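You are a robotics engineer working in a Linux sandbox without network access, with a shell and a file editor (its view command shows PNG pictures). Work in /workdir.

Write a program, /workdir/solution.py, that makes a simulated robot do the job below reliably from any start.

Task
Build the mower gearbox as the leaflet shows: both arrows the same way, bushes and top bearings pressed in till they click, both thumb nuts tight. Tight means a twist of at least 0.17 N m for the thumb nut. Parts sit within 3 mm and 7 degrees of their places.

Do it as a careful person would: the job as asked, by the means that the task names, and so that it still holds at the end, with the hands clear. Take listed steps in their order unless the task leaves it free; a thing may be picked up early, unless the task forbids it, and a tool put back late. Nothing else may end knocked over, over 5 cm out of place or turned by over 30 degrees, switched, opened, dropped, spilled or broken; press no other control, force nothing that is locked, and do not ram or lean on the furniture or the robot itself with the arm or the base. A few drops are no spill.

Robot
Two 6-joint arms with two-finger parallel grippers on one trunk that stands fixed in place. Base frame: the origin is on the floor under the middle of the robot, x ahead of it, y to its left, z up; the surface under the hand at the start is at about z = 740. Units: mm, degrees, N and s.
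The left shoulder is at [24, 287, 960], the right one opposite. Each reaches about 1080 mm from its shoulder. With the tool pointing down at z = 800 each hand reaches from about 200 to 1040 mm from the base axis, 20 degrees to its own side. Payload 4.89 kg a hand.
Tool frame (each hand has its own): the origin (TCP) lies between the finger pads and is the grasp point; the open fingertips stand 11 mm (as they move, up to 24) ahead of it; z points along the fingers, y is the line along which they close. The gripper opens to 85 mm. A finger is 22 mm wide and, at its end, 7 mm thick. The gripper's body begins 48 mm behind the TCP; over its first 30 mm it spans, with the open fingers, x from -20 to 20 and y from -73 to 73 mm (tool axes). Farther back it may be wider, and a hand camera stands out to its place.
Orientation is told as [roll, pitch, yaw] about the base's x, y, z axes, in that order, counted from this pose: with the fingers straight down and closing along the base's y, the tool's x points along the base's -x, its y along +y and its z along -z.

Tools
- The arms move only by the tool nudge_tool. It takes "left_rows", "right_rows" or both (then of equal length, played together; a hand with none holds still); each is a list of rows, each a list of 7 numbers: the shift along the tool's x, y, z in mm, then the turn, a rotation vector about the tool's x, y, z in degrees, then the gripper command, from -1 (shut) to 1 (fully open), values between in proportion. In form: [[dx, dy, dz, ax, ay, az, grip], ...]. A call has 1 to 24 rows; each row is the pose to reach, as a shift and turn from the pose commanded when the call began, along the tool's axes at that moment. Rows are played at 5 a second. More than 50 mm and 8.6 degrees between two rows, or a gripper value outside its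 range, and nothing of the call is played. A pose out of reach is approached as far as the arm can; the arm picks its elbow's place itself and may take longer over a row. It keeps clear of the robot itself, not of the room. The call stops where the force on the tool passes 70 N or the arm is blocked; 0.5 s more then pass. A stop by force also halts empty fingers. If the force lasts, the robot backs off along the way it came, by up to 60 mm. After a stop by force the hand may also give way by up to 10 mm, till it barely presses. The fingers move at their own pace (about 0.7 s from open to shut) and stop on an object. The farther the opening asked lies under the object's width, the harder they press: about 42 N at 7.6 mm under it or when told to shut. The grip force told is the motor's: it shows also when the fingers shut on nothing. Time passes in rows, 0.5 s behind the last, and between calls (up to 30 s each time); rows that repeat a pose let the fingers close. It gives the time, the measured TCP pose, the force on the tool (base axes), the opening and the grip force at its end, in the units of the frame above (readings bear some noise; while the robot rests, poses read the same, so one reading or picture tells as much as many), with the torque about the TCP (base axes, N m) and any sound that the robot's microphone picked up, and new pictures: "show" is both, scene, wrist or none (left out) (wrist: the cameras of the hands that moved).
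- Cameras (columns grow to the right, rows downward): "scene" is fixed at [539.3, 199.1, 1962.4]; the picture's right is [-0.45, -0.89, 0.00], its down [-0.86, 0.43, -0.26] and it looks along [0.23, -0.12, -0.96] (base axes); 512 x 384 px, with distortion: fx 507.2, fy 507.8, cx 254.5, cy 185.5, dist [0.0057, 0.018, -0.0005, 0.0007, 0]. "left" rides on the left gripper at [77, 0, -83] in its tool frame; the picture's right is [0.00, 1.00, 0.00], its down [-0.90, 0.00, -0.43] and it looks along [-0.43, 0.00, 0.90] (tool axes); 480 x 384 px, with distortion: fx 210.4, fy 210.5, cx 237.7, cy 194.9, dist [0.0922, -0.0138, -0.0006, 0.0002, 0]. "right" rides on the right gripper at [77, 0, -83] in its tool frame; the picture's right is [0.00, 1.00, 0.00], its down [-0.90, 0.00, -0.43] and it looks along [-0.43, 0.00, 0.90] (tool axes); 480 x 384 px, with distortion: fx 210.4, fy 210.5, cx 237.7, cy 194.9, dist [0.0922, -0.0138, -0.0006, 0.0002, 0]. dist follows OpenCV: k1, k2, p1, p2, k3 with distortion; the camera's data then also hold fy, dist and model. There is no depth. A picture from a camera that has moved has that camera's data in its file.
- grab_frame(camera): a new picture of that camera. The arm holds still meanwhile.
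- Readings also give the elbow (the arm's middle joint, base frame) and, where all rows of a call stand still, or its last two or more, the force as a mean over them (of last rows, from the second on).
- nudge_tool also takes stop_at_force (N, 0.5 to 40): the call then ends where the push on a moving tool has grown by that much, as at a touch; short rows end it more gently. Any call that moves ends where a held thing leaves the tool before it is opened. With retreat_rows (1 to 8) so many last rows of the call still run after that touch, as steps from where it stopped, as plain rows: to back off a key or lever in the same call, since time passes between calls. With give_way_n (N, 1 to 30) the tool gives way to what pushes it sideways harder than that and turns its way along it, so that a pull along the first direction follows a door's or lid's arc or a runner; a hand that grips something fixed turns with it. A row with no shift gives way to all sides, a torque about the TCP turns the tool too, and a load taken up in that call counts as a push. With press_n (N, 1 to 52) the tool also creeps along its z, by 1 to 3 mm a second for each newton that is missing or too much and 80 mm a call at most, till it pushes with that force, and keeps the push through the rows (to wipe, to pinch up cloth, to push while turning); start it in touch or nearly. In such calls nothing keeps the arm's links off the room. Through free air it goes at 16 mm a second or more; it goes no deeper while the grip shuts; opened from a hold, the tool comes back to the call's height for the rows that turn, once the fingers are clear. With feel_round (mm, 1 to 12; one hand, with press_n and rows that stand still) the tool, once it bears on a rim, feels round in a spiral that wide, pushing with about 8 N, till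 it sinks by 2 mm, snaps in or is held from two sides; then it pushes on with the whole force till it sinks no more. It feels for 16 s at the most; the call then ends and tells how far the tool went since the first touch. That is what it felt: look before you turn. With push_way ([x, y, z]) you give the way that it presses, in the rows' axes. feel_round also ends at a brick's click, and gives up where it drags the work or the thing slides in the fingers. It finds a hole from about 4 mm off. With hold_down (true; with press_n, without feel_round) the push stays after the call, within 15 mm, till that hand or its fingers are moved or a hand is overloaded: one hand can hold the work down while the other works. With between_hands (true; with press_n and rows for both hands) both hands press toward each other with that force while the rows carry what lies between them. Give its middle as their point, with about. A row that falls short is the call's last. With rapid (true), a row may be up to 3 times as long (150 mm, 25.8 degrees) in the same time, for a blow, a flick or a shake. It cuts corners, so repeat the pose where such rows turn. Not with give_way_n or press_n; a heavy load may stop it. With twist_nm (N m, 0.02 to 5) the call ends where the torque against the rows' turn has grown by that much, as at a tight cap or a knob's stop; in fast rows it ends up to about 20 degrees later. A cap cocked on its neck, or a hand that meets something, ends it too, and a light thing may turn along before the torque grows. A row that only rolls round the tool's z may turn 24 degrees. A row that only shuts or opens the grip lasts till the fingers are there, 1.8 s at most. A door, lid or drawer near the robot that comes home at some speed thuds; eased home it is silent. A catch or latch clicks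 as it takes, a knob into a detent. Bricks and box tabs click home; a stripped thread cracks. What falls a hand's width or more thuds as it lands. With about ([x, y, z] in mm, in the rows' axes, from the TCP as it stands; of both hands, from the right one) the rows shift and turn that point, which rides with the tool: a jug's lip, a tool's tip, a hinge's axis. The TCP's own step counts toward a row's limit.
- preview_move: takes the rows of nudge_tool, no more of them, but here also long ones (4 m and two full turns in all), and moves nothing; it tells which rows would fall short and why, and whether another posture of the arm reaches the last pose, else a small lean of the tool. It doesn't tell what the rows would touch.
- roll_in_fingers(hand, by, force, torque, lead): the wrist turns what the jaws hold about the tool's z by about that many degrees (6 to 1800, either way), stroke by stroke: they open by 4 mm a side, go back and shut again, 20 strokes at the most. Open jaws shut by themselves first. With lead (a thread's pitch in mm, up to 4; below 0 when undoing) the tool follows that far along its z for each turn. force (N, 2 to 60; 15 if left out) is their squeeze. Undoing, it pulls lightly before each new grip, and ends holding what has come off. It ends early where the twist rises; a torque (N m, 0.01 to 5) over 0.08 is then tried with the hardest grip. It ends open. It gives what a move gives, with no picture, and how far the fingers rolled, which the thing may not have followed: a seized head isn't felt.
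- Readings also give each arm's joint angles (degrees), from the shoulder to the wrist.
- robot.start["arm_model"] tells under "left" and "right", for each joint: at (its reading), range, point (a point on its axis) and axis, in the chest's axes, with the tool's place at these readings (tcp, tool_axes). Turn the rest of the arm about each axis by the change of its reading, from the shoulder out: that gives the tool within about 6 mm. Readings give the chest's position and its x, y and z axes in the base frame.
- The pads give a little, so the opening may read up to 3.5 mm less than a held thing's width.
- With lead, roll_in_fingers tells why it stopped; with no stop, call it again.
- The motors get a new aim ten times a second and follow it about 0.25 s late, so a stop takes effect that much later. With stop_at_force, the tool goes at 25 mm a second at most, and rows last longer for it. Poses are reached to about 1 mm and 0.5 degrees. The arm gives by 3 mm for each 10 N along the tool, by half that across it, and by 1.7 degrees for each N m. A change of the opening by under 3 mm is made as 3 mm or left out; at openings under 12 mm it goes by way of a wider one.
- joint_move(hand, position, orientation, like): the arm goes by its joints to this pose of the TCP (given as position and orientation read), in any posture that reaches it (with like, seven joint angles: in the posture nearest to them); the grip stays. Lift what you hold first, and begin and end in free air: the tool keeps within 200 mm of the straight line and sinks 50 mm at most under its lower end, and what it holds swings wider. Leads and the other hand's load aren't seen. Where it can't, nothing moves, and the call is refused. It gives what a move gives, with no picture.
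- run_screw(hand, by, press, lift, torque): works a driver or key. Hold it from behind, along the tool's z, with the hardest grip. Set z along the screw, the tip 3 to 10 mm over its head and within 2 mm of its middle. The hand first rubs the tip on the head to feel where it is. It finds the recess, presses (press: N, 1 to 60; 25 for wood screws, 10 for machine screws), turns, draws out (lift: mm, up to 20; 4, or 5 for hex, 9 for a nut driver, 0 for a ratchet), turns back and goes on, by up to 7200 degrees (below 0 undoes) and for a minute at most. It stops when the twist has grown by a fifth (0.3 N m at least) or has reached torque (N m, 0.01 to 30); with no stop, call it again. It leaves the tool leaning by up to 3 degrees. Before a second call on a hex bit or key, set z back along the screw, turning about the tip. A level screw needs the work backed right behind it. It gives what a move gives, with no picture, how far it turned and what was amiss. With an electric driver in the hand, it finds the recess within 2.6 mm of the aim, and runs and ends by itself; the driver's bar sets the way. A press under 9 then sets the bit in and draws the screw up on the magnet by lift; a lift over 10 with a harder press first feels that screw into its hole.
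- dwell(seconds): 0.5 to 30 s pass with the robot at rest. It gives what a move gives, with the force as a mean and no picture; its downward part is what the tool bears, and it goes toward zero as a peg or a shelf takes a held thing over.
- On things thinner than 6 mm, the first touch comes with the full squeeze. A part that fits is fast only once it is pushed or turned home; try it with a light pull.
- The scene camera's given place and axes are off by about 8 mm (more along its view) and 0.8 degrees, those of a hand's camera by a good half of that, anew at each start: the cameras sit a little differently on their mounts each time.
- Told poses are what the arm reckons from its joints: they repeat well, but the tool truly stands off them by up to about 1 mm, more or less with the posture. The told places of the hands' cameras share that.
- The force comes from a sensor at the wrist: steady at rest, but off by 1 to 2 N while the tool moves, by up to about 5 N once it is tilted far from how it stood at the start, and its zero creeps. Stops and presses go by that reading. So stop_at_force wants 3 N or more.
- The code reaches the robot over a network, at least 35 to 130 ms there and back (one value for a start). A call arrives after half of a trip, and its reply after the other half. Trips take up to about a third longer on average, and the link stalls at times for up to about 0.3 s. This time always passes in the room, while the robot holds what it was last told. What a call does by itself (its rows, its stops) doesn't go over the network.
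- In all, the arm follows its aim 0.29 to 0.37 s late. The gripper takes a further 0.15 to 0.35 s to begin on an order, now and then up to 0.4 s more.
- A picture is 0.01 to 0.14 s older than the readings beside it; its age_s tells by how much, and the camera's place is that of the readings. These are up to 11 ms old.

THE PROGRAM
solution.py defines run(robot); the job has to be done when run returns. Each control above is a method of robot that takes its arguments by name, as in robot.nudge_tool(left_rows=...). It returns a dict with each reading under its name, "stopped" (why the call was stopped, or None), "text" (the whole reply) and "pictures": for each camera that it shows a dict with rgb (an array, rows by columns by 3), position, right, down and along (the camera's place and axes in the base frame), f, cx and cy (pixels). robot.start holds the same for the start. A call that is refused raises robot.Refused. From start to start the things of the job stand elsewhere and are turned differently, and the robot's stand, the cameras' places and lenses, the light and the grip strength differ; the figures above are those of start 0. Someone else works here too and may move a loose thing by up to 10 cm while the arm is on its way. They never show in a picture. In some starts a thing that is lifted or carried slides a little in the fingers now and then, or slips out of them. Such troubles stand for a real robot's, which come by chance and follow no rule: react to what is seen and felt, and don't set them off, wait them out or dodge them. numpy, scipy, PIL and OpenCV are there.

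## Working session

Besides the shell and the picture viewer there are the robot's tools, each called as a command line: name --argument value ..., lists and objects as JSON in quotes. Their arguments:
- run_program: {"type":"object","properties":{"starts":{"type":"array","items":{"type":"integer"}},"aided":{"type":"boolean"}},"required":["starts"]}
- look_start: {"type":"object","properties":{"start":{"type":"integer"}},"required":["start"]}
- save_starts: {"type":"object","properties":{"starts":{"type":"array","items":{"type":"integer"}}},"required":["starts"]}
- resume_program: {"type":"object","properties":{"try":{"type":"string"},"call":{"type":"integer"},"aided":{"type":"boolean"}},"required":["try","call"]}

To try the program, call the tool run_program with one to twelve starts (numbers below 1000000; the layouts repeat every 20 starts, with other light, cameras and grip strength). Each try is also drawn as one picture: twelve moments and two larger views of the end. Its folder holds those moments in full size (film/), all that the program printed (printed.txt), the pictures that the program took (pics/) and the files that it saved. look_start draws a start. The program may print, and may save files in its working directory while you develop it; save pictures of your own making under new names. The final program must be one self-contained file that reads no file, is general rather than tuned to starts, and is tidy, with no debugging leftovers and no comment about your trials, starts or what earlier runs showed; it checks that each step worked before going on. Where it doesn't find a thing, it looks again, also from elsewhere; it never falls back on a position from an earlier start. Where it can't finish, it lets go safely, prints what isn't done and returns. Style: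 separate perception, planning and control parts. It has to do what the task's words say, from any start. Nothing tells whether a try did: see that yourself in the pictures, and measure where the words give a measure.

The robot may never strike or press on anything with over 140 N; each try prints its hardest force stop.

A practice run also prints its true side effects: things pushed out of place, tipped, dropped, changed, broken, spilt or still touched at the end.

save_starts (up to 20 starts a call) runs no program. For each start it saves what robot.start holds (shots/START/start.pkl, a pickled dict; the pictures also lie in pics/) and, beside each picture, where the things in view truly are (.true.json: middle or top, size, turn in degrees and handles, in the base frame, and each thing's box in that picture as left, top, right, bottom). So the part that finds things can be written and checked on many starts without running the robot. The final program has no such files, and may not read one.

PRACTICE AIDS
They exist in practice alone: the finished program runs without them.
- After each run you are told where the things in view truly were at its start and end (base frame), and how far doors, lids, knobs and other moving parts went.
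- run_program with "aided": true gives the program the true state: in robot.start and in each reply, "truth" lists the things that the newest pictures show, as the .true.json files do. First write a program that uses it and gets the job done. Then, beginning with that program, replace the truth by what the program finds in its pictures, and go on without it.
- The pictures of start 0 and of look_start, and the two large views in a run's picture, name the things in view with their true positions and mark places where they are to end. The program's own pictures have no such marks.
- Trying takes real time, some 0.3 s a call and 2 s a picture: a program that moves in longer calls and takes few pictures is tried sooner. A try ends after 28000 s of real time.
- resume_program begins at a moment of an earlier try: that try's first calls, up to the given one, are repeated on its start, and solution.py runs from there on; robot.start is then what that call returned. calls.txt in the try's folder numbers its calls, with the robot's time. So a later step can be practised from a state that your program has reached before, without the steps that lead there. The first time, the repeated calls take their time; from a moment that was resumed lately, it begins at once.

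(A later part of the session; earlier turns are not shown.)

run_program --starts '[0,1,3,4,5,6]' --aided true

```text
start 0: the program ran to its end; ended at 1007 s after 490 calls; force stops 0; side effects: none; picture: runs/023_start0/film.png
truly, at the start (base frame, mm): gearbox base middle [877.0, -93.0, 783.0], turned 3.0 degrees; long shaft middle [873.0, 214.0, 793.0], turned -61.0 degrees; short shaft middle [893.0, 179.0, 783.0], turned -61.0 degrees; short shaft middle [912.0, 144.0, 783.0], turned -61.0 degrees; gear spacer middle [620.0, 157.0, 746.0], turned -111.0 degrees; large gear middle [759.0, 596.0, 752.0], turned -103.0 degrees; double gear middle [717.0, 454.0, 756.0], turned 126.0 degrees; small gear middle [634.0, 340.0, 750.0], turned 124.0 degrees; gearbox cover middle [918.0, -306.0, 768.0], turned 166.0 degrees; hollow dowel middle [719.0, 308.0, 751.0], turned -96.0 degrees; hollow dowel middle [979.0, 263.0, 751.0], turned -133.0 degrees; belt pulley middle [744.0, -326.0, 751.0], turned -168.0 degrees; bronze bush middle [916.0, 6.0, 749.0], turned -116.0 degrees; bronze bush middle [645.0, 90.0, 749.0], turned 92.0 degrees; bronze bush middle [741.0, 119.0, 749.0], turned 80.0 degrees; top bearing middle [736.0, -237.0, 748.0], turned 147.0 degrees
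truly, at the end (base frame, mm): gearbox base middle [748.0, -13.0, 783.0], turned 3.0 degrees; long shaft middle [699.0, -16.0, 794.0], turned 105.0 degrees; short shaft middle [784.0, -12.0, 784.0], turned 112.0 degrees; short shaft middle [742.0, -14.0, 784.0], turned 74.0 degrees; gear spacer middle [699.0, -16.0, 772.0], turned -27.0 degrees; large gear middle [784.0, -12.0, 778.0], turned 40.0 degrees; double gear middle [712.0, 469.0, 770.0], turned 125.0 degrees; small gear middle [634.0, 340.0, 750.0], turned 124.0 degrees; gearbox cover middle [918.0, -306.0, 768.0], turned 166.0 degrees; hollow dowel middle [840.0, -9.0, 758.0], turned -161.0 degrees; belt pulley middle [744.0, -326.0, 751.0], turned -168.0 degrees; bronze bush middle [699.0, -16.0, 757.0], turned 105.0 degrees; bronze bush middle [742.0, -14.0, 757.0], turned -67.0 degrees; top bearing middle [736.0, -237.0, 748.0], turned 147.0 degrees; top bearing middle [952.0, 58.0, 748.0], turned 83.0 degrees; top bearing middle [614.0, -170.0, 748.0], turned -7.0 degrees
spacer: there is no way to put the spacer in
double gear: the double gear has slipped out of the fingers
Stopped at the double gear: the double gear cannot be found. Not done: double gear, small gear, check of the bushes, cover, thumb nut, thumb nut, top bearing, top bearing, top bearing, pulley.
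clock 1007.1 cpu 149

start 1: the program ran to its end; ended at 882 s after 414 calls; force stops 0; side effects: none; picture: runs/023_start1/film.png
truly, at the start (base frame, mm): gearbox base middle [816.0, -38.0, 783.0], turned -87.0 degrees; long shaft middle [1012.0, 208.0, 793.0], turned -68.0 degrees; short shaft middle [1027.0, 171.0, 783.0], turned -68.0 degrees; short shaft middle [1042.0, 134.0, 783.0], turned -68.0 degrees; gear spacer middle [911.0, 318.0, 746.0], turned -6.0 degrees; large gear middle [688.0, 194.0, 752.0], turned -9.0 degrees; double gear middle [778.0, 267.0, 756.0], turned -11.0 degrees; small gear middle [816.0, 193.0, 750.0], turned 176.0 degrees; gearbox cover middle [812.0, -407.0, 768.0], turned 66.0 degrees; hollow dowel middle [998.0, -23.0, 751.0], turned -93.0 degrees; hollow dowel middle [706.0, -75.0, 751.0], turned 30.0 degrees; belt pulley middle [852.0, -239.0, 751.0], turned -13.0 degrees; bronze bush middle [846.0, 257.0, 749.0], turned -21.0 degrees; bronze bush middle [899.0, 49.0, 749.0], turned -100.0 degrees; bronze bush middle [698.0, 26.0, 749.0], turned 49.0 degrees; top bearing middle [703.0, -114.0, 748.0], turned 18.0 degrees
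truly, at the end (base frame, mm): gearbox base middle [777.0, -2.0, 783.0], turned -88.0 degrees; long shaft middle [775.0, 47.0, 794.0], turned 51.0 degrees; short shaft middle [776.0, 3.0, 784.0], turned 17.0 degrees; short shaft middle [968.0, 197.0, 783.0], turned -73.0 degrees; gear spacer middle [911.0, 318.0, 746.0], turned -6.0 degrees; large gear middle [688.0, 194.0, 752.0], turned -9.0 degrees; double gear middle [778.0, 267.0, 756.0], turned -11.0 degrees; small gear middle [816.0, 193.0, 750.0], turned 176.0 degrees; gearbox cover middle [812.0, -407.0, 768.0], turned 66.0 degrees; hollow dowel middle [781.0, -94.0, 758.0], turned 124.0 degrees; belt pulley middle [852.0, -239.0, 751.0], turned -13.0 degrees; bronze bush middle [775.0, 47.0, 757.0], turned 120.0 degrees; bronze bush middle [778.0, -39.0, 757.0], turned -96.0 degrees; bronze bush middle [777.0, 4.0, 758.0], turned 131.0 degrees; top bearing middle [693.0, -127.0, 748.0], turned 12.0 degrees; top bearing middle [727.0, -171.0, 748.0], turned 65.0 degrees
short shaft: the short shaft is not where it was
Stopped at the short shaft: the short shaft cannot be found. Not done: short shaft, spacer, large gear, double gear, small gear, check of the bushes, cover, thumb nut, thumb nut, top bearing, top bearing, top bearing, pulley.
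clock 881.8 cpu 197

start 3: the program ran to its end; ended at 376 s after 219 calls; force stops 0; side effects: none; picture: runs/023_start3/film.png
truly, at the start (base frame, mm): gearbox base middle [844.0, -40.0, 783.0], turned -95.0 degrees; long shaft middle [941.0, 252.0, 793.0], turned -95.0 degrees; short shaft middle [938.0, 212.0, 783.0], turned -95.0 degrees; short shaft middle [934.0, 172.0, 783.0], turned -95.0 degrees; gear spacer middle [895.0, 331.0, 746.0], turned 146.0 degrees; large gear middle [687.0, 43.0, 752.0], turned -5.0 degrees; double gear middle [747.0, 241.0, 756.0], turned -25.0 degrees; small gear middle [843.0, 311.0, 750.0], turned 65.0 degrees; gearbox cover middle [927.0, -311.0, 768.0], turned -90.0 degrees; hollow dowel middle [750.0, 41.0, 751.0], turned -47.0 degrees; hollow dowel middle [873.0, 236.0, 751.0], turned 37.0 degrees; belt pulley middle [715.0, -130.0, 751.0], turned 5.0 degrees; bronze bush middle [817.0, 179.0, 749.0], turned 97.0 degrees; bronze bush middle [941.0, 19.0, 749.0], turned 13.0 degrees; bronze bush middle [668.0, -62.0, 749.0], turned 175.0 degrees; top bearing middle [725.0, -362.0, 748.0], turned -62.0 degrees
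truly, at the end (base frame, mm): gearbox base middle [844.0, -40.0, 783.0], turned -95.0 degrees; long shaft middle [941.0, 252.0, 793.0], turned -95.0 degrees; short shaft middle [938.0, 212.0, 783.0], turned -95.0 degrees; short shaft middle [934.0, 172.0, 783.0], turned -95.0 degrees; gear spacer middle [895.0, 331.0, 746.0], turned 146.0 degrees; large gear middle [687.0, 43.0, 752.0], turned -5.0 degrees; double gear middle [747.0, 241.0, 756.0], turned -25.0 degrees; small gear middle [843.0, 311.0, 750.0], turned 65.0 degrees; gearbox cover middle [927.0, -311.0, 768.0], turned -90.0 degrees; hollow dowel middle [750.0, 41.0, 751.0], turned -47.0 degrees; hollow dowel middle [873.0, 236.0, 751.0], turned 37.0 degrees; belt pulley middle [669.0, -156.0, 751.0], turned 5.0 degrees; bronze bush middle [817.0, 179.0, 749.0], turned 97.0 degrees; bronze bush middle [941.0, 19.0, 749.0], turned 13.0 degrees; bronze bush middle [668.0, -62.0, 749.0], turned 175.0 degrees; top bearing middle [725.0, -362.0, 748.0], turned -62.0 degrees
base: the pulley is not where it was
Stopped at the base: the pulley cannot be found. Not done: base, bush, bush, bush, dowel, dowel, long shaft, short shaft, short shaft, spacer, large gear, double gear, small gear, check of the bushes, cover, thumb nut, thumb nut, top bearing, top bearing, top bearing, pulley.
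clock 375.5 cpu 72

start 4: the program ran to its end; ended at 1323 s after 518 calls; force stops 0; side effects: none; picture: runs/023_start4/film.png
truly, at the start (base frame, mm): gearbox base middle [898.0, -29.0, 783.0], turned -123.0 degrees; long shaft middle [895.0, 229.0, 793.0], turned -80.0 degrees; short shaft middle [902.0, 190.0, 783.0], turned -80.0 degrees; short shaft middle [909.0, 151.0, 783.0], turned -80.0 degrees; gear spacer middle [739.0, 326.0, 746.0], turned 49.0 degrees; large gear middle [718.0, -8.0, 752.0], turned -106.0 degrees; double gear middle [773.0, 248.0, 756.0], turned -157.0 degrees; small gear middle [817.0, 341.0, 750.0], turned 176.0 degrees; gearbox cover middle [867.0, -327.0, 768.0], turned -1.0 degrees; hollow dowel middle [610.0, 67.0, 751.0], turned 111.0 degrees; hollow dowel middle [933.0, 286.0, 751.0], turned -121.0 degrees; belt pulley middle [719.0, -416.0, 751.0], turned -100.0 degrees; bronze bush middle [991.0, 310.0, 749.0], turned 129.0 degrees; bronze bush middle [741.0, 446.0, 749.0], turned 53.0 degrees; bronze bush middle [665.0, 75.0, 749.0], turned -54.0 degrees; top bearing middle [654.0, -401.0, 748.0], turned 104.0 degrees
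truly, at the end (base frame, mm): gearbox base middle [736.0, 20.0, 783.0], turned -124.0 degrees; long shaft middle [763.0, 60.0, 794.0], turned 100.0 degrees; short shaft middle [715.0, -11.0, 784.0], turned 40.0 degrees; short shaft middle [739.0, 25.0, 784.0], turned 127.0 degrees; large gear middle [715.0, -10.0, 778.0], turned 72.0 degrees; double gear middle [740.0, 25.0, 782.0], turned 21.0 degrees; small gear middle [763.0, 60.0, 788.0], turned -177.0 degrees; gearbox cover middle [735.0, 19.0, 786.0], turned -124.0 degrees; belt pulley middle [763.0, 60.0, 835.0], turned 92.0 degrees; top bearing middle [714.0, -11.0, 815.0], turned -15.0 degrees; top bearing middle [739.0, 24.0, 815.0], turned -2.0 degrees; thumb nut middle [684.0, -56.0, 821.0], turned 77.0 degrees; thumb nut middle [788.0, 96.0, 821.0], turned 36.0 degrees
bush: the fingers did not find the bush
top bearing: the top bearing has slipped out of the fingers
The gearbox is built.
clock 1322.7 cpu 58

start 5: the program ran to its end; ended at 780 s after 436 calls; force stops 0; side effects: none; picture: runs/023_start5/film.png
truly, at the start (base frame, mm): gearbox base middle [814.0, -8.0, 783.0], turned 179.0 degrees; long shaft middle [920.0, 190.0, 793.0], turned -90.0 degrees; short shaft middle [920.0, 150.0, 783.0], turned -90.0 degrees; short shaft middle [920.0, 110.0, 783.0], turned -90.0 degrees; gear spacer middle [995.0, 64.0, 746.0], turned -126.0 degrees; large gear middle [973.0, 314.0, 752.0], turned -176.0 degrees; double gear middle [721.0, 319.0, 756.0], turned 128.0 degrees; small gear middle [1007.0, 164.0, 750.0], turned 40.0 degrees; gearbox cover middle [828.0, -316.0, 768.0], turned 92.0 degrees; hollow dowel middle [859.0, -106.0, 751.0], turned -15.0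 degrees; hollow dowel middle [907.0, -196.0, 751.0], turned 40.0 degrees; belt pulley middle [746.0, -539.0, 751.0], turned 74.0 degrees; bronze bush middle [677.0, -245.0, 749.0], turned 150.0 degrees; bronze bush middle [894.0, 274.0, 749.0], turned 79.0 degrees; bronze bush middle [744.0, 96.0, 749.0], turned 70.0 degrees; top bearing middle [929.0, -255.0, 748.0], turned -19.0 degrees
truly, at the end (base frame, mm): gearbox base middle [752.0, 3.0, 783.0], turned 180.0 degrees; long shaft middle [920.0, 190.0, 793.0], turned -90.0 degrees; short shaft middle [920.0, 150.0, 783.0], turned -90.0 degrees; short shaft middle [920.0, 110.0, 783.0], turned -90.0 degrees; gear spacer middle [995.0, 64.0, 746.0], turned -126.0 degrees; large gear middle [973.0, 314.0, 752.0], turned -176.0 degrees; double gear middle [721.0, 319.0, 756.0], turned 128.0 degrees; small gear middle [1007.0, 164.0, 750.0], turned 40.0 degrees; gearbox cover middle [828.0, -316.0, 768.0], turned 92.0 degrees; hollow dowel middle [861.0, -91.0, 751.0], turned -105.0 degrees; hollow dowel middle [907.0, -196.0, 751.0], turned 40.0 degrees; belt pulley middle [746.0, -539.0, 751.0], turned 74.0 degrees; bronze bush middle [758.0, 3.0, 757.0], turned -36.0 degrees; bronze bush middle [715.0, 3.0, 757.0], turned 49.0 degrees; bronze bush middle [801.0, 3.0, 757.0], turned 71.0 degrees; top bearing middle [929.0, -255.0, 748.0], turned -19.0 degrees
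dowel: the dowel has slipped out of the fingers
Stopped at the dowel: the dowel cannot be found. Not done: dowel, dowel, long shaft, short shaft, short shaft, spacer, large gear, double gear, small gear, check of the bushes, cover, thumb nut, thumb nut, top bearing, top bearing, top bearing, pulley.
clock 780.2 cpu 65

start 6: the program ran to its end; ended at 1339 s after 568 calls; force stops 0; side effects: none; picture: runs/023_start6/film.png
truly, at the start (base frame, mm): gearbox base middle [838.0, -52.0, 783.0], turned -79.0 degrees; long shaft middle [955.0, 204.0, 793.0], turned -118.0 degrees; short shaft middle [936.0, 169.0, 783.0], turned -118.0 degrees; short shaft middle [918.0, 133.0, 783.0], turned -118.0 degrees; gear spacer middle [866.0, 319.0, 746.0], turned -118.0 degrees; large gear middle [722.0, 378.0, 752.0], turned -86.0 degrees; double gear middle [888.0, 400.0, 756.0], turned -97.0 degrees; small gear middle [639.0, 282.0, 750.0], turned 118.0 degrees; gearbox cover middle [933.0, -335.0, 768.0], turned 115.0 degrees; hollow dowel middle [806.0, 219.0, 751.0], turned -22.0 degrees; hollow dowel middle [976.0, -45.0, 751.0], turned 76.0 degrees; belt pulley middle [692.0, -54.0, 751.0], turned 64.0 degrees; bronze bush middle [733.0, 223.0, 749.0], turned -163.0 degrees; bronze bush middle [983.0, -112.0, 749.0], turned 142.0 degrees; bronze bush middle [621.0, 86.0, 749.0], turned 105.0 degrees; top bearing middle [696.0, -168.0, 748.0], turned -24.0 degrees
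truly, at the end (base frame, mm): gearbox base middle [749.0, -27.0, 783.0], turned -78.0 degrees; long shaft middle [738.0, 21.0, 794.0], turned 48.0 degrees; short shaft middle [747.0, -21.0, 784.0], turned -75.0 degrees; gear spacer middle [739.0, 21.0, 772.0], turned 57.0 degrees; large gear middle [756.0, -64.0, 778.0], turned 98.0 degrees; double gear middle [747.0, -22.0, 782.0], turned 79.0 degrees; small gear middle [738.0, 21.0, 788.0], turned 139.0 degrees; gearbox cover middle [748.0, -27.0, 786.0], turned -78.0 degrees; hollow dowel middle [730.0, 63.0, 758.0], turned 82.0 degrees; belt pulley middle [738.0, 21.0, 835.0], turned 1.0 degrees; bronze bush middle [739.0, 21.0, 757.0], turned -76.0 degrees; top bearing middle [746.0, -21.0, 815.0], turned 175.0 degrees; top bearing middle [755.0, -63.0, 815.0], turned -137.0 degrees; thumb nut middle [767.0, -117.0, 821.0], turned 109.0 degrees; thumb nut middle [730.0, 63.0, 821.0], turned -140.0 degrees
bush: the bush is not where it was
The gearbox is built.
clock 1339.1 cpu 67
```

```bash
cd /workdir; cut -c1-260 runs/023_start4/notes.txt
```

```text
[0 0] STEP stock-taking cpu 0
[70 98] calibrated Frame(place=array([901.15, -22.8 , 740.  ]), yaw=56.6516394080709) [-4.58  2.68 -0.47 -0.3   0.23 -0.13]
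[91 132] calibrated Frame(place=array([901.35, -23.17, 740.  ]), yaw=56.64090350867014) [-2.42  5.55  2.34  0.19 -0.4  -0.32]
[91 132]   noted 44 missing [] cover Frame(place=array([ 861.13, -326.63,  739.66]), yaw=178.76907498094883) rack Frame(place=array([901.95, 190.7 , 740.  ]), yaw=100.18005195010312) leaflet (array([1103., -322.,  740.]), array([1088.,   95.,  740.])) [('long 
[91 132] STEP base cpu 27
[94 158]   locate large gear [717.84  -7.93 740.  ] moved [ 0.58 -0.74  0.  ]
[97 164]   picked right large gear yaw 172 tilt 0 lean 0 w 22.0 [ 0.2 -0.4  0.4] tips 13.5
[101 173]   lowered -0.3 end -3.5 yaw 173 F [ 0.  -0.1 -1.9] w 22.0
[103 176]   set down [681. 150. 740.] 173 0
[106 182]   body [901.32 -23.2  739.78] 56.62 moved [-0.03 -0.02 -0.22] -0.03 0.97 169
[113 201]   slid right [-170.   40.    0.] along -24.0 tilt 0 Frame(place=array([733.25,  15.94, 740.  ]), yaw=56.61541955814874)
[115 204]   body [732.96  16.27 740.04] 55.96 moved [-0.29  0.33  0.04] -0.66 0.43 74
[115 204]   body [739.32  25.63 739.77] 55.94 moved [ 6.07  9.69 -0.23] -0.68 0.96 164
[115 204] STEP bush cpu 29
[118 208]   locate bush [664.93  74.68 740.  ] moved [ 0.54 -0.49  0.  ]
[121 214]   picked right bush yaw -121 tilt 0 lean 0 w 21.3 [ 0.  -0.6  0.1] tips 10.8
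[124 219]    truth in hand bronze bush [0.   1.22 0.5 ] tilt 0 
[124 219]   body [739.21  25.36 739.72] 55.97 moved [-0.11 -0.27 -0.28] 0.03 0.84 172
[127 226]   lowered 9.0 end 7.7 yaw 236 F [ 0.  -0.4  0. ] w 21.3
[134 237]   bears 1.42 F [-0.3  0.1  1.2] w 14.1
[135 239]    !! right nudge_tool [763.4, 61.9, 790.2] [-5.9, -1.5, 20.5] 14.4 ['snap']  []
[135 239]   pressed True 25.83 F [-5.9 -1.5 20.5] w 14.4
[138 244] STEP bush cpu 30
[142 253]   locate bush [740.39 446.93 740.  ] moved [0.14 0.81 0.  ]
[147 263] PRINT bush: the fingers did not find the bush
[154 273]   strays bush 3 last [740.39 446.93 740.  ] [('bush [702.  374.5 740. ] yaw 0 tilt 180', 0.75, 32.4), ('bush [703.1 167.2 740. ] yaw 278 tilt 69', 0.5, 3.8)]
[160 290]   examined 3 bush [702.2 375.2 740. ] yaw 0 tilt 0 truth ([703.0, 375.0, 749.0], 0)
[163 294]   locate bush [702.07 374.76 740.  ] moved [-0.11 -0.45  0.  ]
[166 300]   picked left bush yaw 113 tilt 0 lean 0 w 22.0 [ 0.2 -0.1  0.2] tips 10.3
[169 306]    truth in hand bronze bush [ 0.07 -0.85  0.8 ] tilt 0 
[169 306]   body [739.13  25.67 739.56] 55.98 moved [-0.08  0.31 -0.44] 0.02 0.92 240
[172 312]   lowered 9.2 end 7.7 yaw 56 F [ 0.4 -2.3 -0.5] w 21.7
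[179 324]   bears 0.02 F [0.4 0.  0.8] w 13.7
[181 328]    !! left nudge_tool [740.1, 25.0, 789.3] [-5.4, 1.0, 32.8] 14.1 ['snap']  []
[181 328]   pressed True 24.92 F [-5.4  1.  32.8] w 14.1
[184 333] STEP bush cpu 38
[187 337]   locate bush [991.22 309.84 740.  ] moved [ 0.69 -0.39  0.  ]
[190 343]   picked left bush yaw 136 tilt -10 lean 0 w 21.7 [0.7 0.1 0.6] tips 10.8
[193 349]    truth in hand bronze bush [ 0.6  -0.52  0.3 ] tilt 1 
[193 349]   body [739.32  25.98 740.09] 55.96 moved [0.19 0.31 0.09] -0.02 0.77 209
[196 356]   lowered 9.1 end 7.7 yaw 56 F [-2.2 -2.6 -0.3] w 21.3
[203 368]   bears 0.12 F [0.2 0.1 0.9] w 14.1
[204 370]    !! left nudge_tool [715.5, -10.4, 789.2] [-5.2, 0.4, 21.1] 14.4 ['snap']  []
[204 370]   pressed True 24.83 F [-5.2  0.4 21.1] w 14.4
[207 374] STEP dowel cpu 39
[210 378]   locate dowel [609.25  66.81 740.  ] moved [-0.46 -0.39  0.  ]
[213 384]   picked left dowel yaw 54 tilt 0 lean 0 w 12.2 [-0.2  0.2  0.1] tips 13.2
[216 390]    truth in hand hollow dowel [ 0.22 -0.68  0.3 ] tilt 1 
[216 390]   body [738.69  25.31 740.16] 55.89 moved [-0.63 -0.67  0.16] -0.07 0.85 159
[219 400]   lowered 6.8 end 5.2 yaw 56 F [-0.3  0.1  2.7] w 12.2
[221 403] STEP dowel cpu 40
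[224 407]   locate dowel [932.65 285.69 740.  ] moved [ 0.89 -0.89  0.  ]
[227 414]   picked left dowel yaw 90 tilt 0 lean 0 w 12.2 [-0.2  0.1  0.6] tips 13.5
[230 420]    truth in hand hollow dowel [ 0.26 -0.05  0.4 ] tilt 0 
[230 420]   body [738.93  25.74 740.44] 55.93 moved [0.24 0.43 0.44] 0.04 0.67 221
[233 430]   lowered 6.8 end 5.2 yaw 56 F [0.4 0.3 3. ] w 11.8
[235 433] STEP long shaft cpu 40
[238 437]   locate long shaft [895.02 230.1  746.  ] moved [0.14 0.03 0.  ]
[241 444]   picked left long shaft yaw 56 tilt 0 lean 0 w 9.5 [ 0.1 -0.1  0.5] tips 76.4
[244 451]    truth in hand long shaft [-0.76  0.52  0.1 ] tilt 0 
[244 451]   body [739.48  26.36 739.77] 55.89 moved [ 0.54  0.62 -0.23] -0.04 0.73 235
[247 458]   lowered 7.0 end 5.2 yaw 236 F [ 0.3 -0.1  0.4] w 9.5
[249 461] STEP short shaft cpu 41
[252 464]   locate short shaft [909.75 152.88 746.  ] moved [0.73 1.55 0.  ]
[255 471]   picked left short shaft yaw -114 tilt 0 lean 0 w 9.9 [-0.2 -0.2  1. ] tips 56.5
[258 478]    truth in hand short shaft [ 2.04 -0.04 -0.6 ] tilt 0 
[258 478]   body [739.13  25.4  740.03] 55.95 moved [-0.35 -0.97  0.03] 0.06 0.73 242
[261 484]   lowered 24.5 end 5.2 yaw 86 F [ 0.6 -0.2 -0.4] w 9.9
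[262 492]    !! left nudge_tool [739.1, 21.2, 827.2] [0.8, -0.3, 0.2] 9.5 [] stopped in row 2 (left hand): it sank and bears again, or is held from two sides []
[263 494]   lowered 6.4 end 5.2 yaw 86 F [-0.7 -0.1  2.6] w 9.5
[265 497] STEP short shaft cpu 42
[268 501]   locate short shaft [901.77 189.85 746.  ] moved [-0.18 -0.85  0.  ]
[271 508]   picked left short shaft yaw 84 tilt 0 lean 0 w 9.5 [ 0.1 -0.2  0.7] tips 56.1
[274 515]    truth in hand short shaft [-0.25  0.4  -0.3 ] tilt 0 
[274 515]   body [740.01  25.89 739.85] 55.8 moved [ 0.88  0.5  -0.15] -0.15 0.73 201
[276 521]   lowered 7.0 end 5.2 yaw 206 F [-0.4 -0.6  3.1] w 9.5
[278 524] STEP spacer cpu 42
[281 528]   locate spacer [738.69 326.08 740.  ] moved [ 0.48 -0.37  0.  ]
[284 534]   picked left spacer yaw -162 tilt 0 lean 0 w 17.5 [ 0.3 -0.1  1. ] tips 3.9
[287 541]    truth in hand gear spacer [ 1.76 -0.28 -0.  ] tilt 0 
[287 541]   body [738.96  25.3  740.54] 56.02 moved [-1.05 -0.59  0.54] 0.22 0.69 196
[291 552]   lowered 26.2 end 24.2 yaw 56 F [-0.8 -2.4  0.4] w 17.5
[293 555] STEP large gear cpu 43
[296 559]   locate large gear [679.81 150.59 740.  ] moved [-1.19  0.59  0.  ]
[299 565]   picked left large gear yaw 63 tilt 0 lean 0 w 22.4 [0.  0.4 0.4] tips 13.0
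[302 572]    truth in hand large gear [-0.69  0.04 -0.2 ] tilt 0 
[302 572]   body [739.77  26.14 739.74] 55.83 moved [ 0.82  0.83 -0.26] -0.19 0.65 174
[305 580]   lowered 26.0 end 24.2 yaw 236 F [-1.9 -1.5 -1.9] w 22.4
[307 583] STEP double gear cpu 44
[310 587]   locate double gear [773.47 249.11 740.  ] moved [1.28 1.51 0.  ]
[313 593]   picked left double gear yaw -123 tilt 0 lean 0 w 21.3 [0.6 0.  0.6] tips 23.9
[316 599]    truth in hand double gear [ 2.22 -0.17 -0.2 ] tilt 0 SLID
[316 599]   body [739.27  25.5  740.09] 55.89 moved [-0.51 -0.63  0.09] 0.06 0.68 167
[320 610]   lowered 26.8 end 24.2 yaw 56 F [ 0.2 -0.2 -2.2] w 21.3
[322 612] STEP small gear cpu 44
[325 617]   locate small gear [816.51 342.13 740.  ] moved [-0.05  0.17  0.  ]
[328 623]   picked left small gear yaw 49 tilt 0 lean 0 w 22.4 [ 0.2 -0.2  0.5] tips 12.1
[331 629]    truth in hand small gear [-0.51 -0.18 -0.1 ] tilt 0 
[331 629]   body [738.78  25.33 739.88] 55.85 moved [-0.48 -0.17 -0.12] -0.05 0.77 134
[334 638]   lowered 38.0 end 36.2 yaw 56 F [0.  0.3 3.4] w 22.4
[336 641] STEP check of the bushes cpu 45
[336 641] STEP cover cpu 45
[340 650]   body [739.35  25.57 739.82] 55.93 moved [ 0.57  0.24 -0.18] 0.08 0.85 151
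[342 653]   body [ 861.1  -326.84  739.96] 178.79 moved [-0.03 -0.22  0.3 ] 0.02 0.96 239
[345 660]   picked right cover yaw 359 tilt 0 lean 0 w 42.2 [-0.8 -0.4  0.2] tips 46.0
[350 675]   lowered 28.6 end 16.2 yaw 236 F [-0.5 -0.2 -4.5] w 42.2
[351 680]    !! right nudge_tool [735.0, 19.4, 826.0] [-0.1, 0.6, -2.2] 42.2 [] stopped in row 2 (right hand): it sank and bears again, or is held from two sides []
[352 682]   lowered 17.6 end 16.2 yaw 236 F [-0.6 -1.  -0.7] w 42.2
[354 684] STEP thumb nut cpu 45
[357 689]   locate thumb nut [ 700.05 -151.99  740.  ] moved [-0.74 -0.03  0.  ]
[360 695]   picked right thumb nut yaw -123 tilt 0 lean 0 w 23.6 [-0.4 -0.1  0.5] tips 4.0
[363 700]   body [738.77  24.45 740.16] 55.78 moved [-0.59 -1.12  0.16] -0.14 0.84 221
[366 707]   lowered 81.4 end 79.6 yaw 236 F [ 1.1  3.  -1.7] w 23.2
[367 769]    !! right roll_in_fingers [787.4, 97.1, 847.1] [-0.6, 0.1, -0.5] 35.0 []  ['fingers rolled: 900.0']
[368 834]    !! right roll_in_fingers [788.4, 96.6, 844.2] [-0.3, -0.3, -0.2] 35.0 []  ['fingers rolled: 900.0']
[369 880]    !! right roll_in_fingers [787.2, 96.8, 843.0] [-0.1, -0.1, -0.2] 35.0 [] the twist at the wrist rose to the torque asked for ['fingers rolled: 361.0']
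[376 892]   bears -0.08 F [ 0.1 -0.1  0.9] w 14.1
[379 896] STEP thumb nut cpu 47
[383 906]   locate thumb nut [824.42 172.83 740.  ] moved [0.32 0.36 0.  ]
[386 912]   picked left thumb nut yaw 22 tilt 0 lean 0 w 22.8 [0.5 0.4 1.2] tips 3.5
[389 918]   body [738.74  24.72 740.61] 55.76 moved [-0.02  0.27  0.61] -0.02 0.77 236
[392 924]   lowered 85.4 end 79.6 yaw 56 F [2.8 1.9 1.5] w 22.8
[394 926]   lowered 81.5 end 79.6 yaw 56 F [3.5 2.8 1.2] w 22.8
[395 993]    !! left roll_in_fingers [683.1, -55.7, 845.1] [0.9, 0.3, 0.8] 35.0 []  ['fingers rolled: 1130.0']
[396 1056]    !! left roll_in_fingers [683.4, -56.3, 842.3] [1.0, -0.1, 0.8] 35.0 []  ['fingers rolled: 900.0']
[397 1082]    !! left roll_in_fingers [683.8, -56.2, 841.8] [1.1, 0.6, 1.0] 35.0 [] the twist at the wrist rose to the torque asked for ['fingers rolled: 133.0']
[404 1094]   bears -1.18 F [1.2 0.5 1.7] w 13.7
[407 1098] STEP top bearing cpu 48
[411 1108]   locate top bearing [ 791.31 -243.58  740.  ] moved [ 0.4  -0.47  0.  ]
[414 1114]   picked right top bearing yaw 3 tilt 0 lean 0 w 23.9 [-0.4 -0.4  0.1] tips 8.3
[417 1120]    truth in hand top bearing [-0.28 -0.2  -0.1 ] tilt 0 
[417 1120]   body [738.39  24.08 739.83] 55.54 moved [-0.36 -0.64 -0.17] -0.22 0.77 223
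[420 1129]   lowered 68.2 end 65.7 yaw 236 F [-0.8  1.5  0. ] w 23.9
[427 1140]   bears 2.22 F [-0.2  0.1  1. ] w 14.1
[428 1142]    !! right nudge_tool [762.7, 59.5, 847.2] [-5.2, -2.8, 21.5] 14.4 ['snap']  []
[428 1142]   pressed True 82.83 F [-5.2 -2.8 21.5] w 14.4
[431 1147] STEP top bearing cpu 48
[434 1152]   locate top bearing [ 682.49 -475.32  740.  ] moved [-0.29 -0.45  0.  ]
[437 1158]   picked right top bearing yaw -122 tilt 0 lean 0 w 24.7 [-0.5  0.1  0.3] tips 8.1
[440 1165]   body [738.37  24.67 740.18] 55.57 moved [-0.02  0.59  0.18] 0.03 0.74 207
[443 1172]   lowered 72.8 end 65.7 yaw 56 F [-0.2  0.2 -0.2] w 24.7
[444 1179]    !! right nudge_tool [737.9, 23.7, 840.3] [0.9, 1.9, -0.2] 24.7 [] stopped in row 2 (right hand): it sank and bears again, or is held from two sides []
[445 1180]   lowered 68.0 end 65.7 yaw 56 F [-0.1  0.7  3.1] w 24.7
[452 1192]   bears 2.12 F [-0.3  0.2  0.8] w 13.7
[453 1194]    !! right nudge_tool [738.4, 24.6, 847.2] [-5.2, -2.6, 22.4] 14.1 ['snap']  []
[453 1194]   pressed True 82.82 F [-5.2 -2.6 22.4] w 14.1
[456 1198] STEP top bearing cpu 49
[459 1202]   locate top bearing [ 654.4 -400.6  740. ] moved [-0.15 -0.37  0.  ]
[462 1209]   picked right top bearing yaw 19 tilt 0 lean 0 w 24.7 [-0.3  0.3  0. ] tips 9.3
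[464 1214]    !! right nudge_tool [721.1, -122.8, 916.5] [-0.6, -0.2, -0.6] 0.0 ['thud'] stopped in row 12 (right hand): the held thing left the tool []
[467 1218] PRINT top bearing: the top bearing has slipped out of the fingers
[474 1230]   strays top bearing 3 last [ 721.17 -123.2   740.  ] [('top bearing [ 701.1 -203.6  740. ] yaw -0 tilt 180', 0.88, 50.6)]
[480 1249]   examined 3 top bearing [ 701.  -203.8  740. ] yaw -0 tilt 0 truth ([701.0, -204.0, 748.0], 0)
[483 1252]   locate top bearing [ 700.88 -203.83  740.  ] moved [-0.14 -0.07  0.  ]
[486 1258]   picked right top bearing yaw 127 tilt 0 lean 0 w 23.9 [-0.5  0.1  0. ] tips 8.3
[489 1264]    truth in hand top bearing [-0.17 -0.78  1.1 ] tilt 0 
[489 1264]   body [738.64  24.34 740.24] 55.64 moved [ 0.28 -0.32  0.24] 0.07 0.78 266
[491 1272]   lowered 67.2 end 65.7 yaw 56 F [-0.4 -0.2  1.8] w 23.9
[498 1283]   bears 2.02 F [-0.2  0.2  0.9] w 14.1
[500 1287]    !! right nudge_tool [713.9, -11.7, 847.2] [-8.1, -6.4, 31.7] 14.1 ['snap']  []
[500 1287]   pressed True 82.82 F [-8.1 -6.4 31.7] w 14.1
[503 1292] STEP pulley cpu 58
[506 1296]   locate pulley [ 718.95 -415.08  740.  ] moved [-0.   -0.03  0.  ]
[509 1302]   picked right pulley yaw 49 tilt 0 lean 0 w 20.9 [-0.3  0.1 -0.1] tips 15.8
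[512 1309]    truth in hand belt pulley [-0.17  0.92 -0.3 ] tilt 0 
[512 1309]   body [738.61  24.56 740.61] 55.61 moved [-0.03  0.22  0.61] -0.03 0.74 276
[515 1316]   lowered 83.2 end 80.2 yaw 236 F [-0.1  0.2 -0.7] w 20.9
[517 1318] PRINT The gearbox is built.
[518 1323] PRINT clock 1322.7 cpu 58
```

```bash
cd /workdir; for s in 0 1 3 5; do echo == $s; grep -n -A14 -B6 'PRINT' runs/023_start$s/notes.txt | cut -c1-330 | tail -45; done; ls runs/023_start4; cat runs/023_start4/printed.txt
```

```text
== 0
83-[284 548]    truth in hand short shaft [-0.07 -0.48  0.5 ] tilt 0 
84-[284 548]   body [741.16 -13.98 740.42] 182.46 moved [-0.57  0.6   0.42] 0.01 0.68 181
85-[286 554]   lowered 7.0 end 5.2 yaw 392 F [-0.3  0.3  3.1] w 9.6
86-[288 557] STEP spacer cpu 36
87-[291 561]   locate spacer [619.81 156.41 740.  ] moved [0.06 0.19 0.  ]
88-[294 567]   picked left spacer yaw 32 tilt 0 lean 0 w 17.3 [ 0.7 -0.2  0.7] tips 3.4
89:[295 570] PRINT spacer: there is no way to put the spacer in
90-[298 576]   lowered -0.1 end -3.5 yaw 27 F [ 0.8 -0.5  0.2] w 17.3
91-[300 579]   set down [645. 150. 740.] 27 0
92-[307 591]   strays spacer 3 last [645. 150. 740.] [('spacer [645.6 148.6 740. ] yaw -0 tilt 0', 0.92, 33.0), ('spacer [731.4 -59.6 758. ] yaw 36 tilt 89', 0.67, 13.6), ('spacer [630.1 -95.6 740. ] yaw 164 tilt 90', 0.65, 12.2)]
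93-[313 604]   examined 3 spacer [645.6 148.8 740. ] yaw -0 tilt 0 truth ([646.0, 150.0, 746.0], 0)
94-[316 608]   locate spacer [645.01 148.67 740.  ] moved [-0.64 -0.14  0.  ]
95-[319 614]   picked left spacer yaw 92 tilt 0 lean 0 w 17.5 [ 0.2 -1.2  0.2] tips 3.9
96-[322 622]    truth in hand gear spacer [ 1.05  0.49 -0.3 ] tilt 0 
97-[322 622]   body [741.61 -14.67 740.41] 182.44 moved [ 0.46 -0.69  0.41] -0.02 0.65 188
98-[326 632]   lowered 26.2 end 24.2 yaw 182 F [2.5 1.7 0.2] w 17.5
99-[328 635] STEP large gear cpu 40
100-[331 640]   locate large gear [759.43 594.45 740.  ] moved [0.46 0.83 0.  ]
101-[334 647]   picked left large gear yaw -140 tilt 0 lean 0 w 21.1 [ 0.8 -0.9  0.6] tips 11.8
102-[337 654]    truth in hand large gear [-0.25  0.5   0.3 ] tilt 0 
103-[337 654]   body [740.89 -13.94 740.38] 182.53 moved [-0.72  0.73  0.38] 0.1 0.62 166
104-[340 663]   lowered 26.5 end 24.2 yaw 362 F [ 0.6 -0.2 -1.7] w 21.1
105-[342 666] STEP double gear cpu 40
106-[345 671]   locate double gear [716.81 452.99 740.  ] moved [0.78 0.29 0.  ]
107-[348 677]   picked left double gear yaw 0 tilt 0 lean 0 w 22.3 [ 0.6 -0.3  0.7] tips 24.4
108-[349 679]    !! left nudge_tool [715.8, 452.8, 820.0] [0.5, -0.4, 0.1] 0.0 [] stopped in row 6 (left hand): the held thing left the tool []
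109:[352 684] PRINT double gear: the double gear has slipped out of the fingers
110-[359 694]   strays double gear 3 last [717.66 452.35 740.  ] [('double gear [716.3 451.7 740. ] yaw 0 tilt 180', 0.57, 17.8)]
111-[365 723]   examined 3 double gear [716.4 451.9 740. ] yaw 0 tilt 180 truth ([717.0, 453.0, 756.0], 0)
112-[369 733]   picked left double gear yaw 40 tilt -52.0 lean -180 w 59.3 [ 0.3 -1.1  2. ] tips 4.1
113-[373 742]   lowered -0.9 end -3.5 yaw 35 F [ 0.2  0.6 -2.7] w 59.3
114-[375 745]   set down [717. 462. 740.] 35 38
115-[382 757]   strays double gear 3 last [717. 462. 740.] []
116-[433 848]   strays double gear 24 last [717. 462. 740.] [('double gear [711.6 468.4 740. ] yaw 35 tilt 90', 0.46, 4.1)]
117-[433 848]   examined 0 None truth ([712.0, 469.0, 770.0], 90)
118-[439 884]   strays double gear 3 last [717. 462. 740.] []
119-[489 974]   strays double gear 24 last [717. 462. 740.] [('double gear [711.5 468.3 740. ] yaw 36 tilt 90', 0.45, 2.9)]
120-[489 974]   examined 0 None truth ([712.0, 469.0, 770.0], 90)
121:[489 974] PRINT Stopped at the double gear: the double gear cannot be found. Not done: double gear, small gear, check of the bushes, cover, thumb nut, thumb nut, top bearing, top bearing, top bearing, pulley.
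122:[490 1007] PRINT clock 1007.1 cpu 149
== 1
74-[259 493]   body [777.1    2.95 740.11] 92.32 moved [-0.03 -0.03  0.11] 0.06 0.71 306
75-[262 498]   lowered 23.7 end 5.2 yaw 242 F [3.5 1.6 0.8] w 9.9
76-[263 517]    !! left nudge_tool [778.2, -0.3, 827.5] [-8.0, 1.2, 10.5] 9.6 ['pop']  []
77-[264 518]   lowered 5.3 end 5.2 yaw 242 F [-8.2  1.7 10.7] w 9.9
78-[266 522] STEP short shaft cpu 38
79-[269 525]   locate short shaft None moved False
80:[269 525] PRINT short shaft: the short shaft is not where it was
81-[276 535]   strays short shaft 3 last [1042.45  133.06  746.  ] [('short shaft [827.1  35.2 742.8] yaw 117 tilt 62', 0.67, 15.3), ('short shaft [1091.    27.7  744.7] yaw 87 tilt 88', 0.47, 4.8), ('short shaft [1055.8  154.2  761.5] yaw 112 tilt 90', 0.47, 4.6)]
82-[276 535]   examined 0 None truth ([776.0, 3.0, 784.0], 0)
83-[276 535]   examined 0 None truth ([1042.0, 134.0, 783.0], 0)
84-[282 578]   examined 3 None truth ([1042.0, 134.0, 783.0], 0)
85-[333 650]   strays short shaft 24 last [1042.45  133.06  746.  ] [('short shaft [1096.  -797.8  740. ] yaw 128 tilt 59', 0.59, 16.1), ('short shaft [1062.5  164.8  763.5] yaw 112 tilt 90', 0.46, 3.8), ('short shaft [1046.3  210.9  747.6] yaw 107 tilt 75', 0.44, 2.3)]
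86-[333 650]   examined 0 None truth ([776.0, 3.0, 784.0], 0)
87-[339 693]   examined 3 None truth ([1042.0, 134.0, 783.0], 0)
88-[345 706]   examined 3 None truth ([1042.0, 134.0, 783.0], 0)
89-[351 720]   strays short shaft 3 last [1042.45  133.06  746.  ] [('short shaft [826.9  32.  742.4] yaw 119 tilt 61', 0.67, 15.0), ('short shaft [1055.6  154.2  762.1] yaw 112 tilt 90', 0.48, 5.6), ('short shaft [1184.9   70.9  740. ] yaw 177 tilt 90', 0.48, 4.7)]
90-[351 720]   examined 0 None truth ([776.0, 3.0, 784.0], 0)
91-[357 762]   examined 3 None truth ([1042.0, 134.0, 783.0], 0)
92-[357 762]   examined 0 None truth ([1042.0, 134.0, 783.0], 0)
93-[407 833]   strays short shaft 24 last [1042.45  133.06  746.  ] [('short shaft [1091.8   75.6  740. ] yaw 0 tilt 0', 0.52, 5.5), ('short shaft [1041.9  133.6  768. ] yaw -0 tilt 0', 0.43, 0.6), ('short shaft [1057.3  176.5  764.2] yaw 112 tilt 91', 0.41, -0.8)]
94-[407 833]   examined 0 None truth ([1042.0, 134.0, 783.0], 0)
95-[407 833]   examined 0 None truth ([1042.0, 134.0, 783.0], 0)
96-[413 876]   examined 3 None truth ([968.0, 197.0, 783.0], 6)
97:[413 876] PRINT Stopped at the short shaft: the short shaft cannot be found. Not done: short shaft, spacer, large gear, double gear, small gear, check of the bushes, cover, thumb nut, thumb nut, top bearing, top bearing, top bearing, pulley.
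98:[414 882] PRINT clock 881.8 cpu 197
== 3
1-[0 0] STEP stock-taking cpu 0
2-[70 92] calibrated Frame(place=array([844.18, -33.49, 740.  ]), yaw=85.00372430430596) [-1.29 -1.19 12.16  0.23 -0.13  0.39]
3-[91 125] calibrated Frame(place=array([845.2 , -33.27, 740.  ]), yaw=84.99776068818367) [-4.3   0.02  3.   -0.29  0.29 -0.08]
4-[91 125]   noted 44 missing [] cover Frame(place=array([ 927.94, -304.23,  740.32]), yaw=89.97991682516714) rack Frame(place=array([937.5 , 212.99, 740.  ]), yaw=84.82674441940978) leaflet (array([1085., -331.,  740.]), array([1109.,   86.,  740.])) [('long shaft', [941.0, 253.0]), ('short shaft', [937.0, 213.0]), ('short shaf
5-[91 125] STEP base cpu 26
6-[94 150]   locate pulley None moved False
7:[94 150] PRINT base: the pulley is not where it was
8-[101 162]   strays pulley 3 last [ 714.95 -128.74  740.  ] [('pulley [ 669.7 -154.9  740. ] yaw 0 tilt 0', 0.72, 41.1), ('pulley [ 897.2 -124.4  740. ] yaw 282 tilt 91', 0.54, 14.6), ('pulley [ 879.4 -299.6  740. ] yaw 146 tilt 80', 0.46, 1.8)]
9-[101 162]   examined 0 None truth ([669.0, -156.0, 751.0], 0)
10-[101 162]   examined 0 None truth ([669.0, -156.0, 751.0], 0)
11-[101 162]   examined 0 None truth ([669.0, -156.0, 751.0], 0)
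12-[150 235]   strays pulley 24 last [ 714.95 -128.74  740.  ] [('pulley [ 669.  -155.2  740. ] yaw 0 tilt 0', 0.76, 48.7)]
13-[150 235]   examined 0 None truth ([669.0, -156.0, 751.0], 0)
14-[156 259]   strays pulley 3 last [ 714.95 -128.74  740.  ] [('pulley [ 668.7 -155.3  740. ] yaw -0 tilt 0', 0.75, 46.2), ('pulley [ 887.5 -227.3  784.3] yaw 352 tilt 146', 0.67, 40.1), ('pulley [ 776.8 -323.1  740. ] yaw 144 tilt 142', 0.43, 0.4)]
15-[156 259]   examined 0 None truth ([669.0, -156.0, 751.0], 0)
16-[163 284]   examined 3 None truth ([669.0, -156.0, 751.0], 0)
17-[169 296]   examined 3 None truth ([669.0, -156.0, 751.0], 0)
18-[218 360]   strays pulley 24 last [ 714.95 -128.74  740.  ] [('pulley [ 669.6 -155.   740. ] yaw -0 tilt 0', 0.73, 43.2), ('pulley [902.9  48.  749.7] yaw -4 tilt 92', 0.42, 0.3)]
19-[218 360]   examined 0 None truth ([669.0, -156.0, 751.0], 0)
20-[218 360]   examined 0 None truth ([669.0, -156.0, 751.0], 0)
21:[218 360] PRINT Stopped at the base: the pulley cannot be found. Not done: base, bush, bush, bush, dowel, dowel, long shaft, short shaft, short shaft, spacer, large gear, double gear, small gear, check of the bushes, cover, thumb nut, thumb nut, top bearing, top bearing, top bearing, pulley.
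22:[219 376] PRINT clock 375.5 cpu 72
== 5
36-[171 312]    !! left nudge_tool [715.2, 4.2, 789.6] [-5.3, 2.8, 22.8] 13.9 ['snap']  []
37-[171 312]   pressed True 25.22 F [-5.3  2.8 22.8] w 13.9
38-[174 316] STEP dowel cpu 33
39-[178 326]   locate dowel [ 859.4 -106.1  740. ] moved [-0.02 -0.78  0.  ]
40-[181 333]   picked right dowel yaw -32 tilt 0 lean 0 w 11.5 [0.  0.2 0.5] tips 12.5
41-[183 338]    !! right nudge_tool [790.3, -45.4, 859.8] [0.2, 0.1, -0.4] 0.0 [] stopped in row 10 (right hand): the held thing left the tool []
42:[186 342] PRINT dowel: the dowel has slipped out of the fingers
43-[193 353]   strays dowel 3 last [790.29 -45.14 740.  ] [('dowel [872.4 -89.  740. ] yaw 13 tilt 88', 0.52, 5.3), ('dowel [ 744.6 -209.8  736. ] yaw 89 tilt 99', 0.48, 3.7), ('dowel [594.9  58.8 736. ] yaw 141 tilt 86', 0.45, 1.7)]
44-[199 367]   examined 3 None truth ([873.0, -89.0, 746.0], 90)
45-[205 379]   examined 3 None truth ([907.0, -196.0, 751.0], 0)
46-[211 391]   examined 3 None truth ([873.0, -89.0, 746.0], 90)
47-[261 461]   strays dowel 24 last [790.29 -45.14 740.  ] [('dowel [873.1 -88.8 740. ] yaw 13 tilt 92', 0.48, 3.8), ('dowel [800.5   0.6 760.7] yaw 84 tilt 93', 0.42, -0.2), ('dowel [757.7   0.6 761.5] yaw 96 tilt 90', 0.41, -0.4)]
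48-[268 480]   examined 3 None truth ([873.0, -89.0, 746.0], 90)
49-[274 491]   examined 3 None truth ([873.0, -89.0, 746.0], 90)
50-[280 503]   examined 3 None truth ([873.0, -89.0, 746.0], 90)
51-[286 515]   strays dowel 3 last [790.29 -45.14 740.  ] [('dowel [872.5 -89.4 740. ] yaw 13 tilt 89', 0.51, 5.2), ('dowel [594.3  59.1 733.9] yaw 140 tilt 82', 0.48, 4.0), ('dowel [718.2 113.3 740. ] yaw 103 tilt 87', 0.47, 3.1)]
52-[293 531]   examined 3 dowel [872.8 -89.3 740. ] yaw 13 tilt 89 truth ([873.0, -89.0, 746.0], 90)
53-[297 539]   picked right dowel yaw 13 tilt 37.0 lean 89 w 11.5 [2.8 2.5 1.1] tips 1.6
54-[301 549]   lowered 0.3 end -3.5 yaw -147 F [2.2 3.7 1.3] w 11.5
55-[303 552]   set down [861. -90. 740.] -147 -52
56-[310 563]   strays dowel 3 last [861. -90. 740.] [('dowel [861.3 -90.7 740. ] yaw -0 tilt 0', 0.84, 23.7), ('dowel [1064.5  139.4  740. ] yaw 42 tilt 88', 0.61, 12.2), ('dowel [753.7   4.5 763.4] yaw 138 tilt 81', 0.47, 3.2)]
--
62-[379 684]   strays dowel 3 last [861. -90. 740.] [('dowel [861.6 -89.9 740. ] yaw -0 tilt 0', 0.77, 18.5), ('dowel [711.1   6.2 766. ] yaw 145 tilt 95', 0.53, 7.4), ('dowel [1054.1  127.8  740. ] yaw 120 tilt 101', 0.5, 4.1)]
63-[379 684]   examined 0 None truth ([861.0, -91.0, 751.0], 0)
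64-[385 698]   examined 3 None truth ([861.0, -91.0, 751.0], 0)
65-[385 698]   examined 0 None truth ([861.0, -91.0, 751.0], 0)
66-[435 772]   strays dowel 24 last [861. -90. 740.] [('dowel [861.2 -90.5 740. ] yaw -0 tilt 0', 0.82, 23.5)]
67-[435 772]   examined 0 None truth ([861.0, -91.0, 751.0], 0)
68:[435 772] PRINT Stopped at the dowel: the dowel cannot be found. Not done: dowel, dowel, long shaft, short shaft, short shaft, spacer, large gear, double gear, small gear, check of the bushes, cover, thumb nut, thumb nut, top bearing, top bearing, top bearing, pulley.
69:[436 780] PRINT clock 780.2 cpu 65
calls.txt
film
film.png
log.pkl
notes.txt
pics
printed.txt
solution.py
states.pkl
bush: the fingers did not find the bush
top bearing: the top bearing has slipped out of the fingers
The gearbox is built.
clock 1322.7 cpu 58
```

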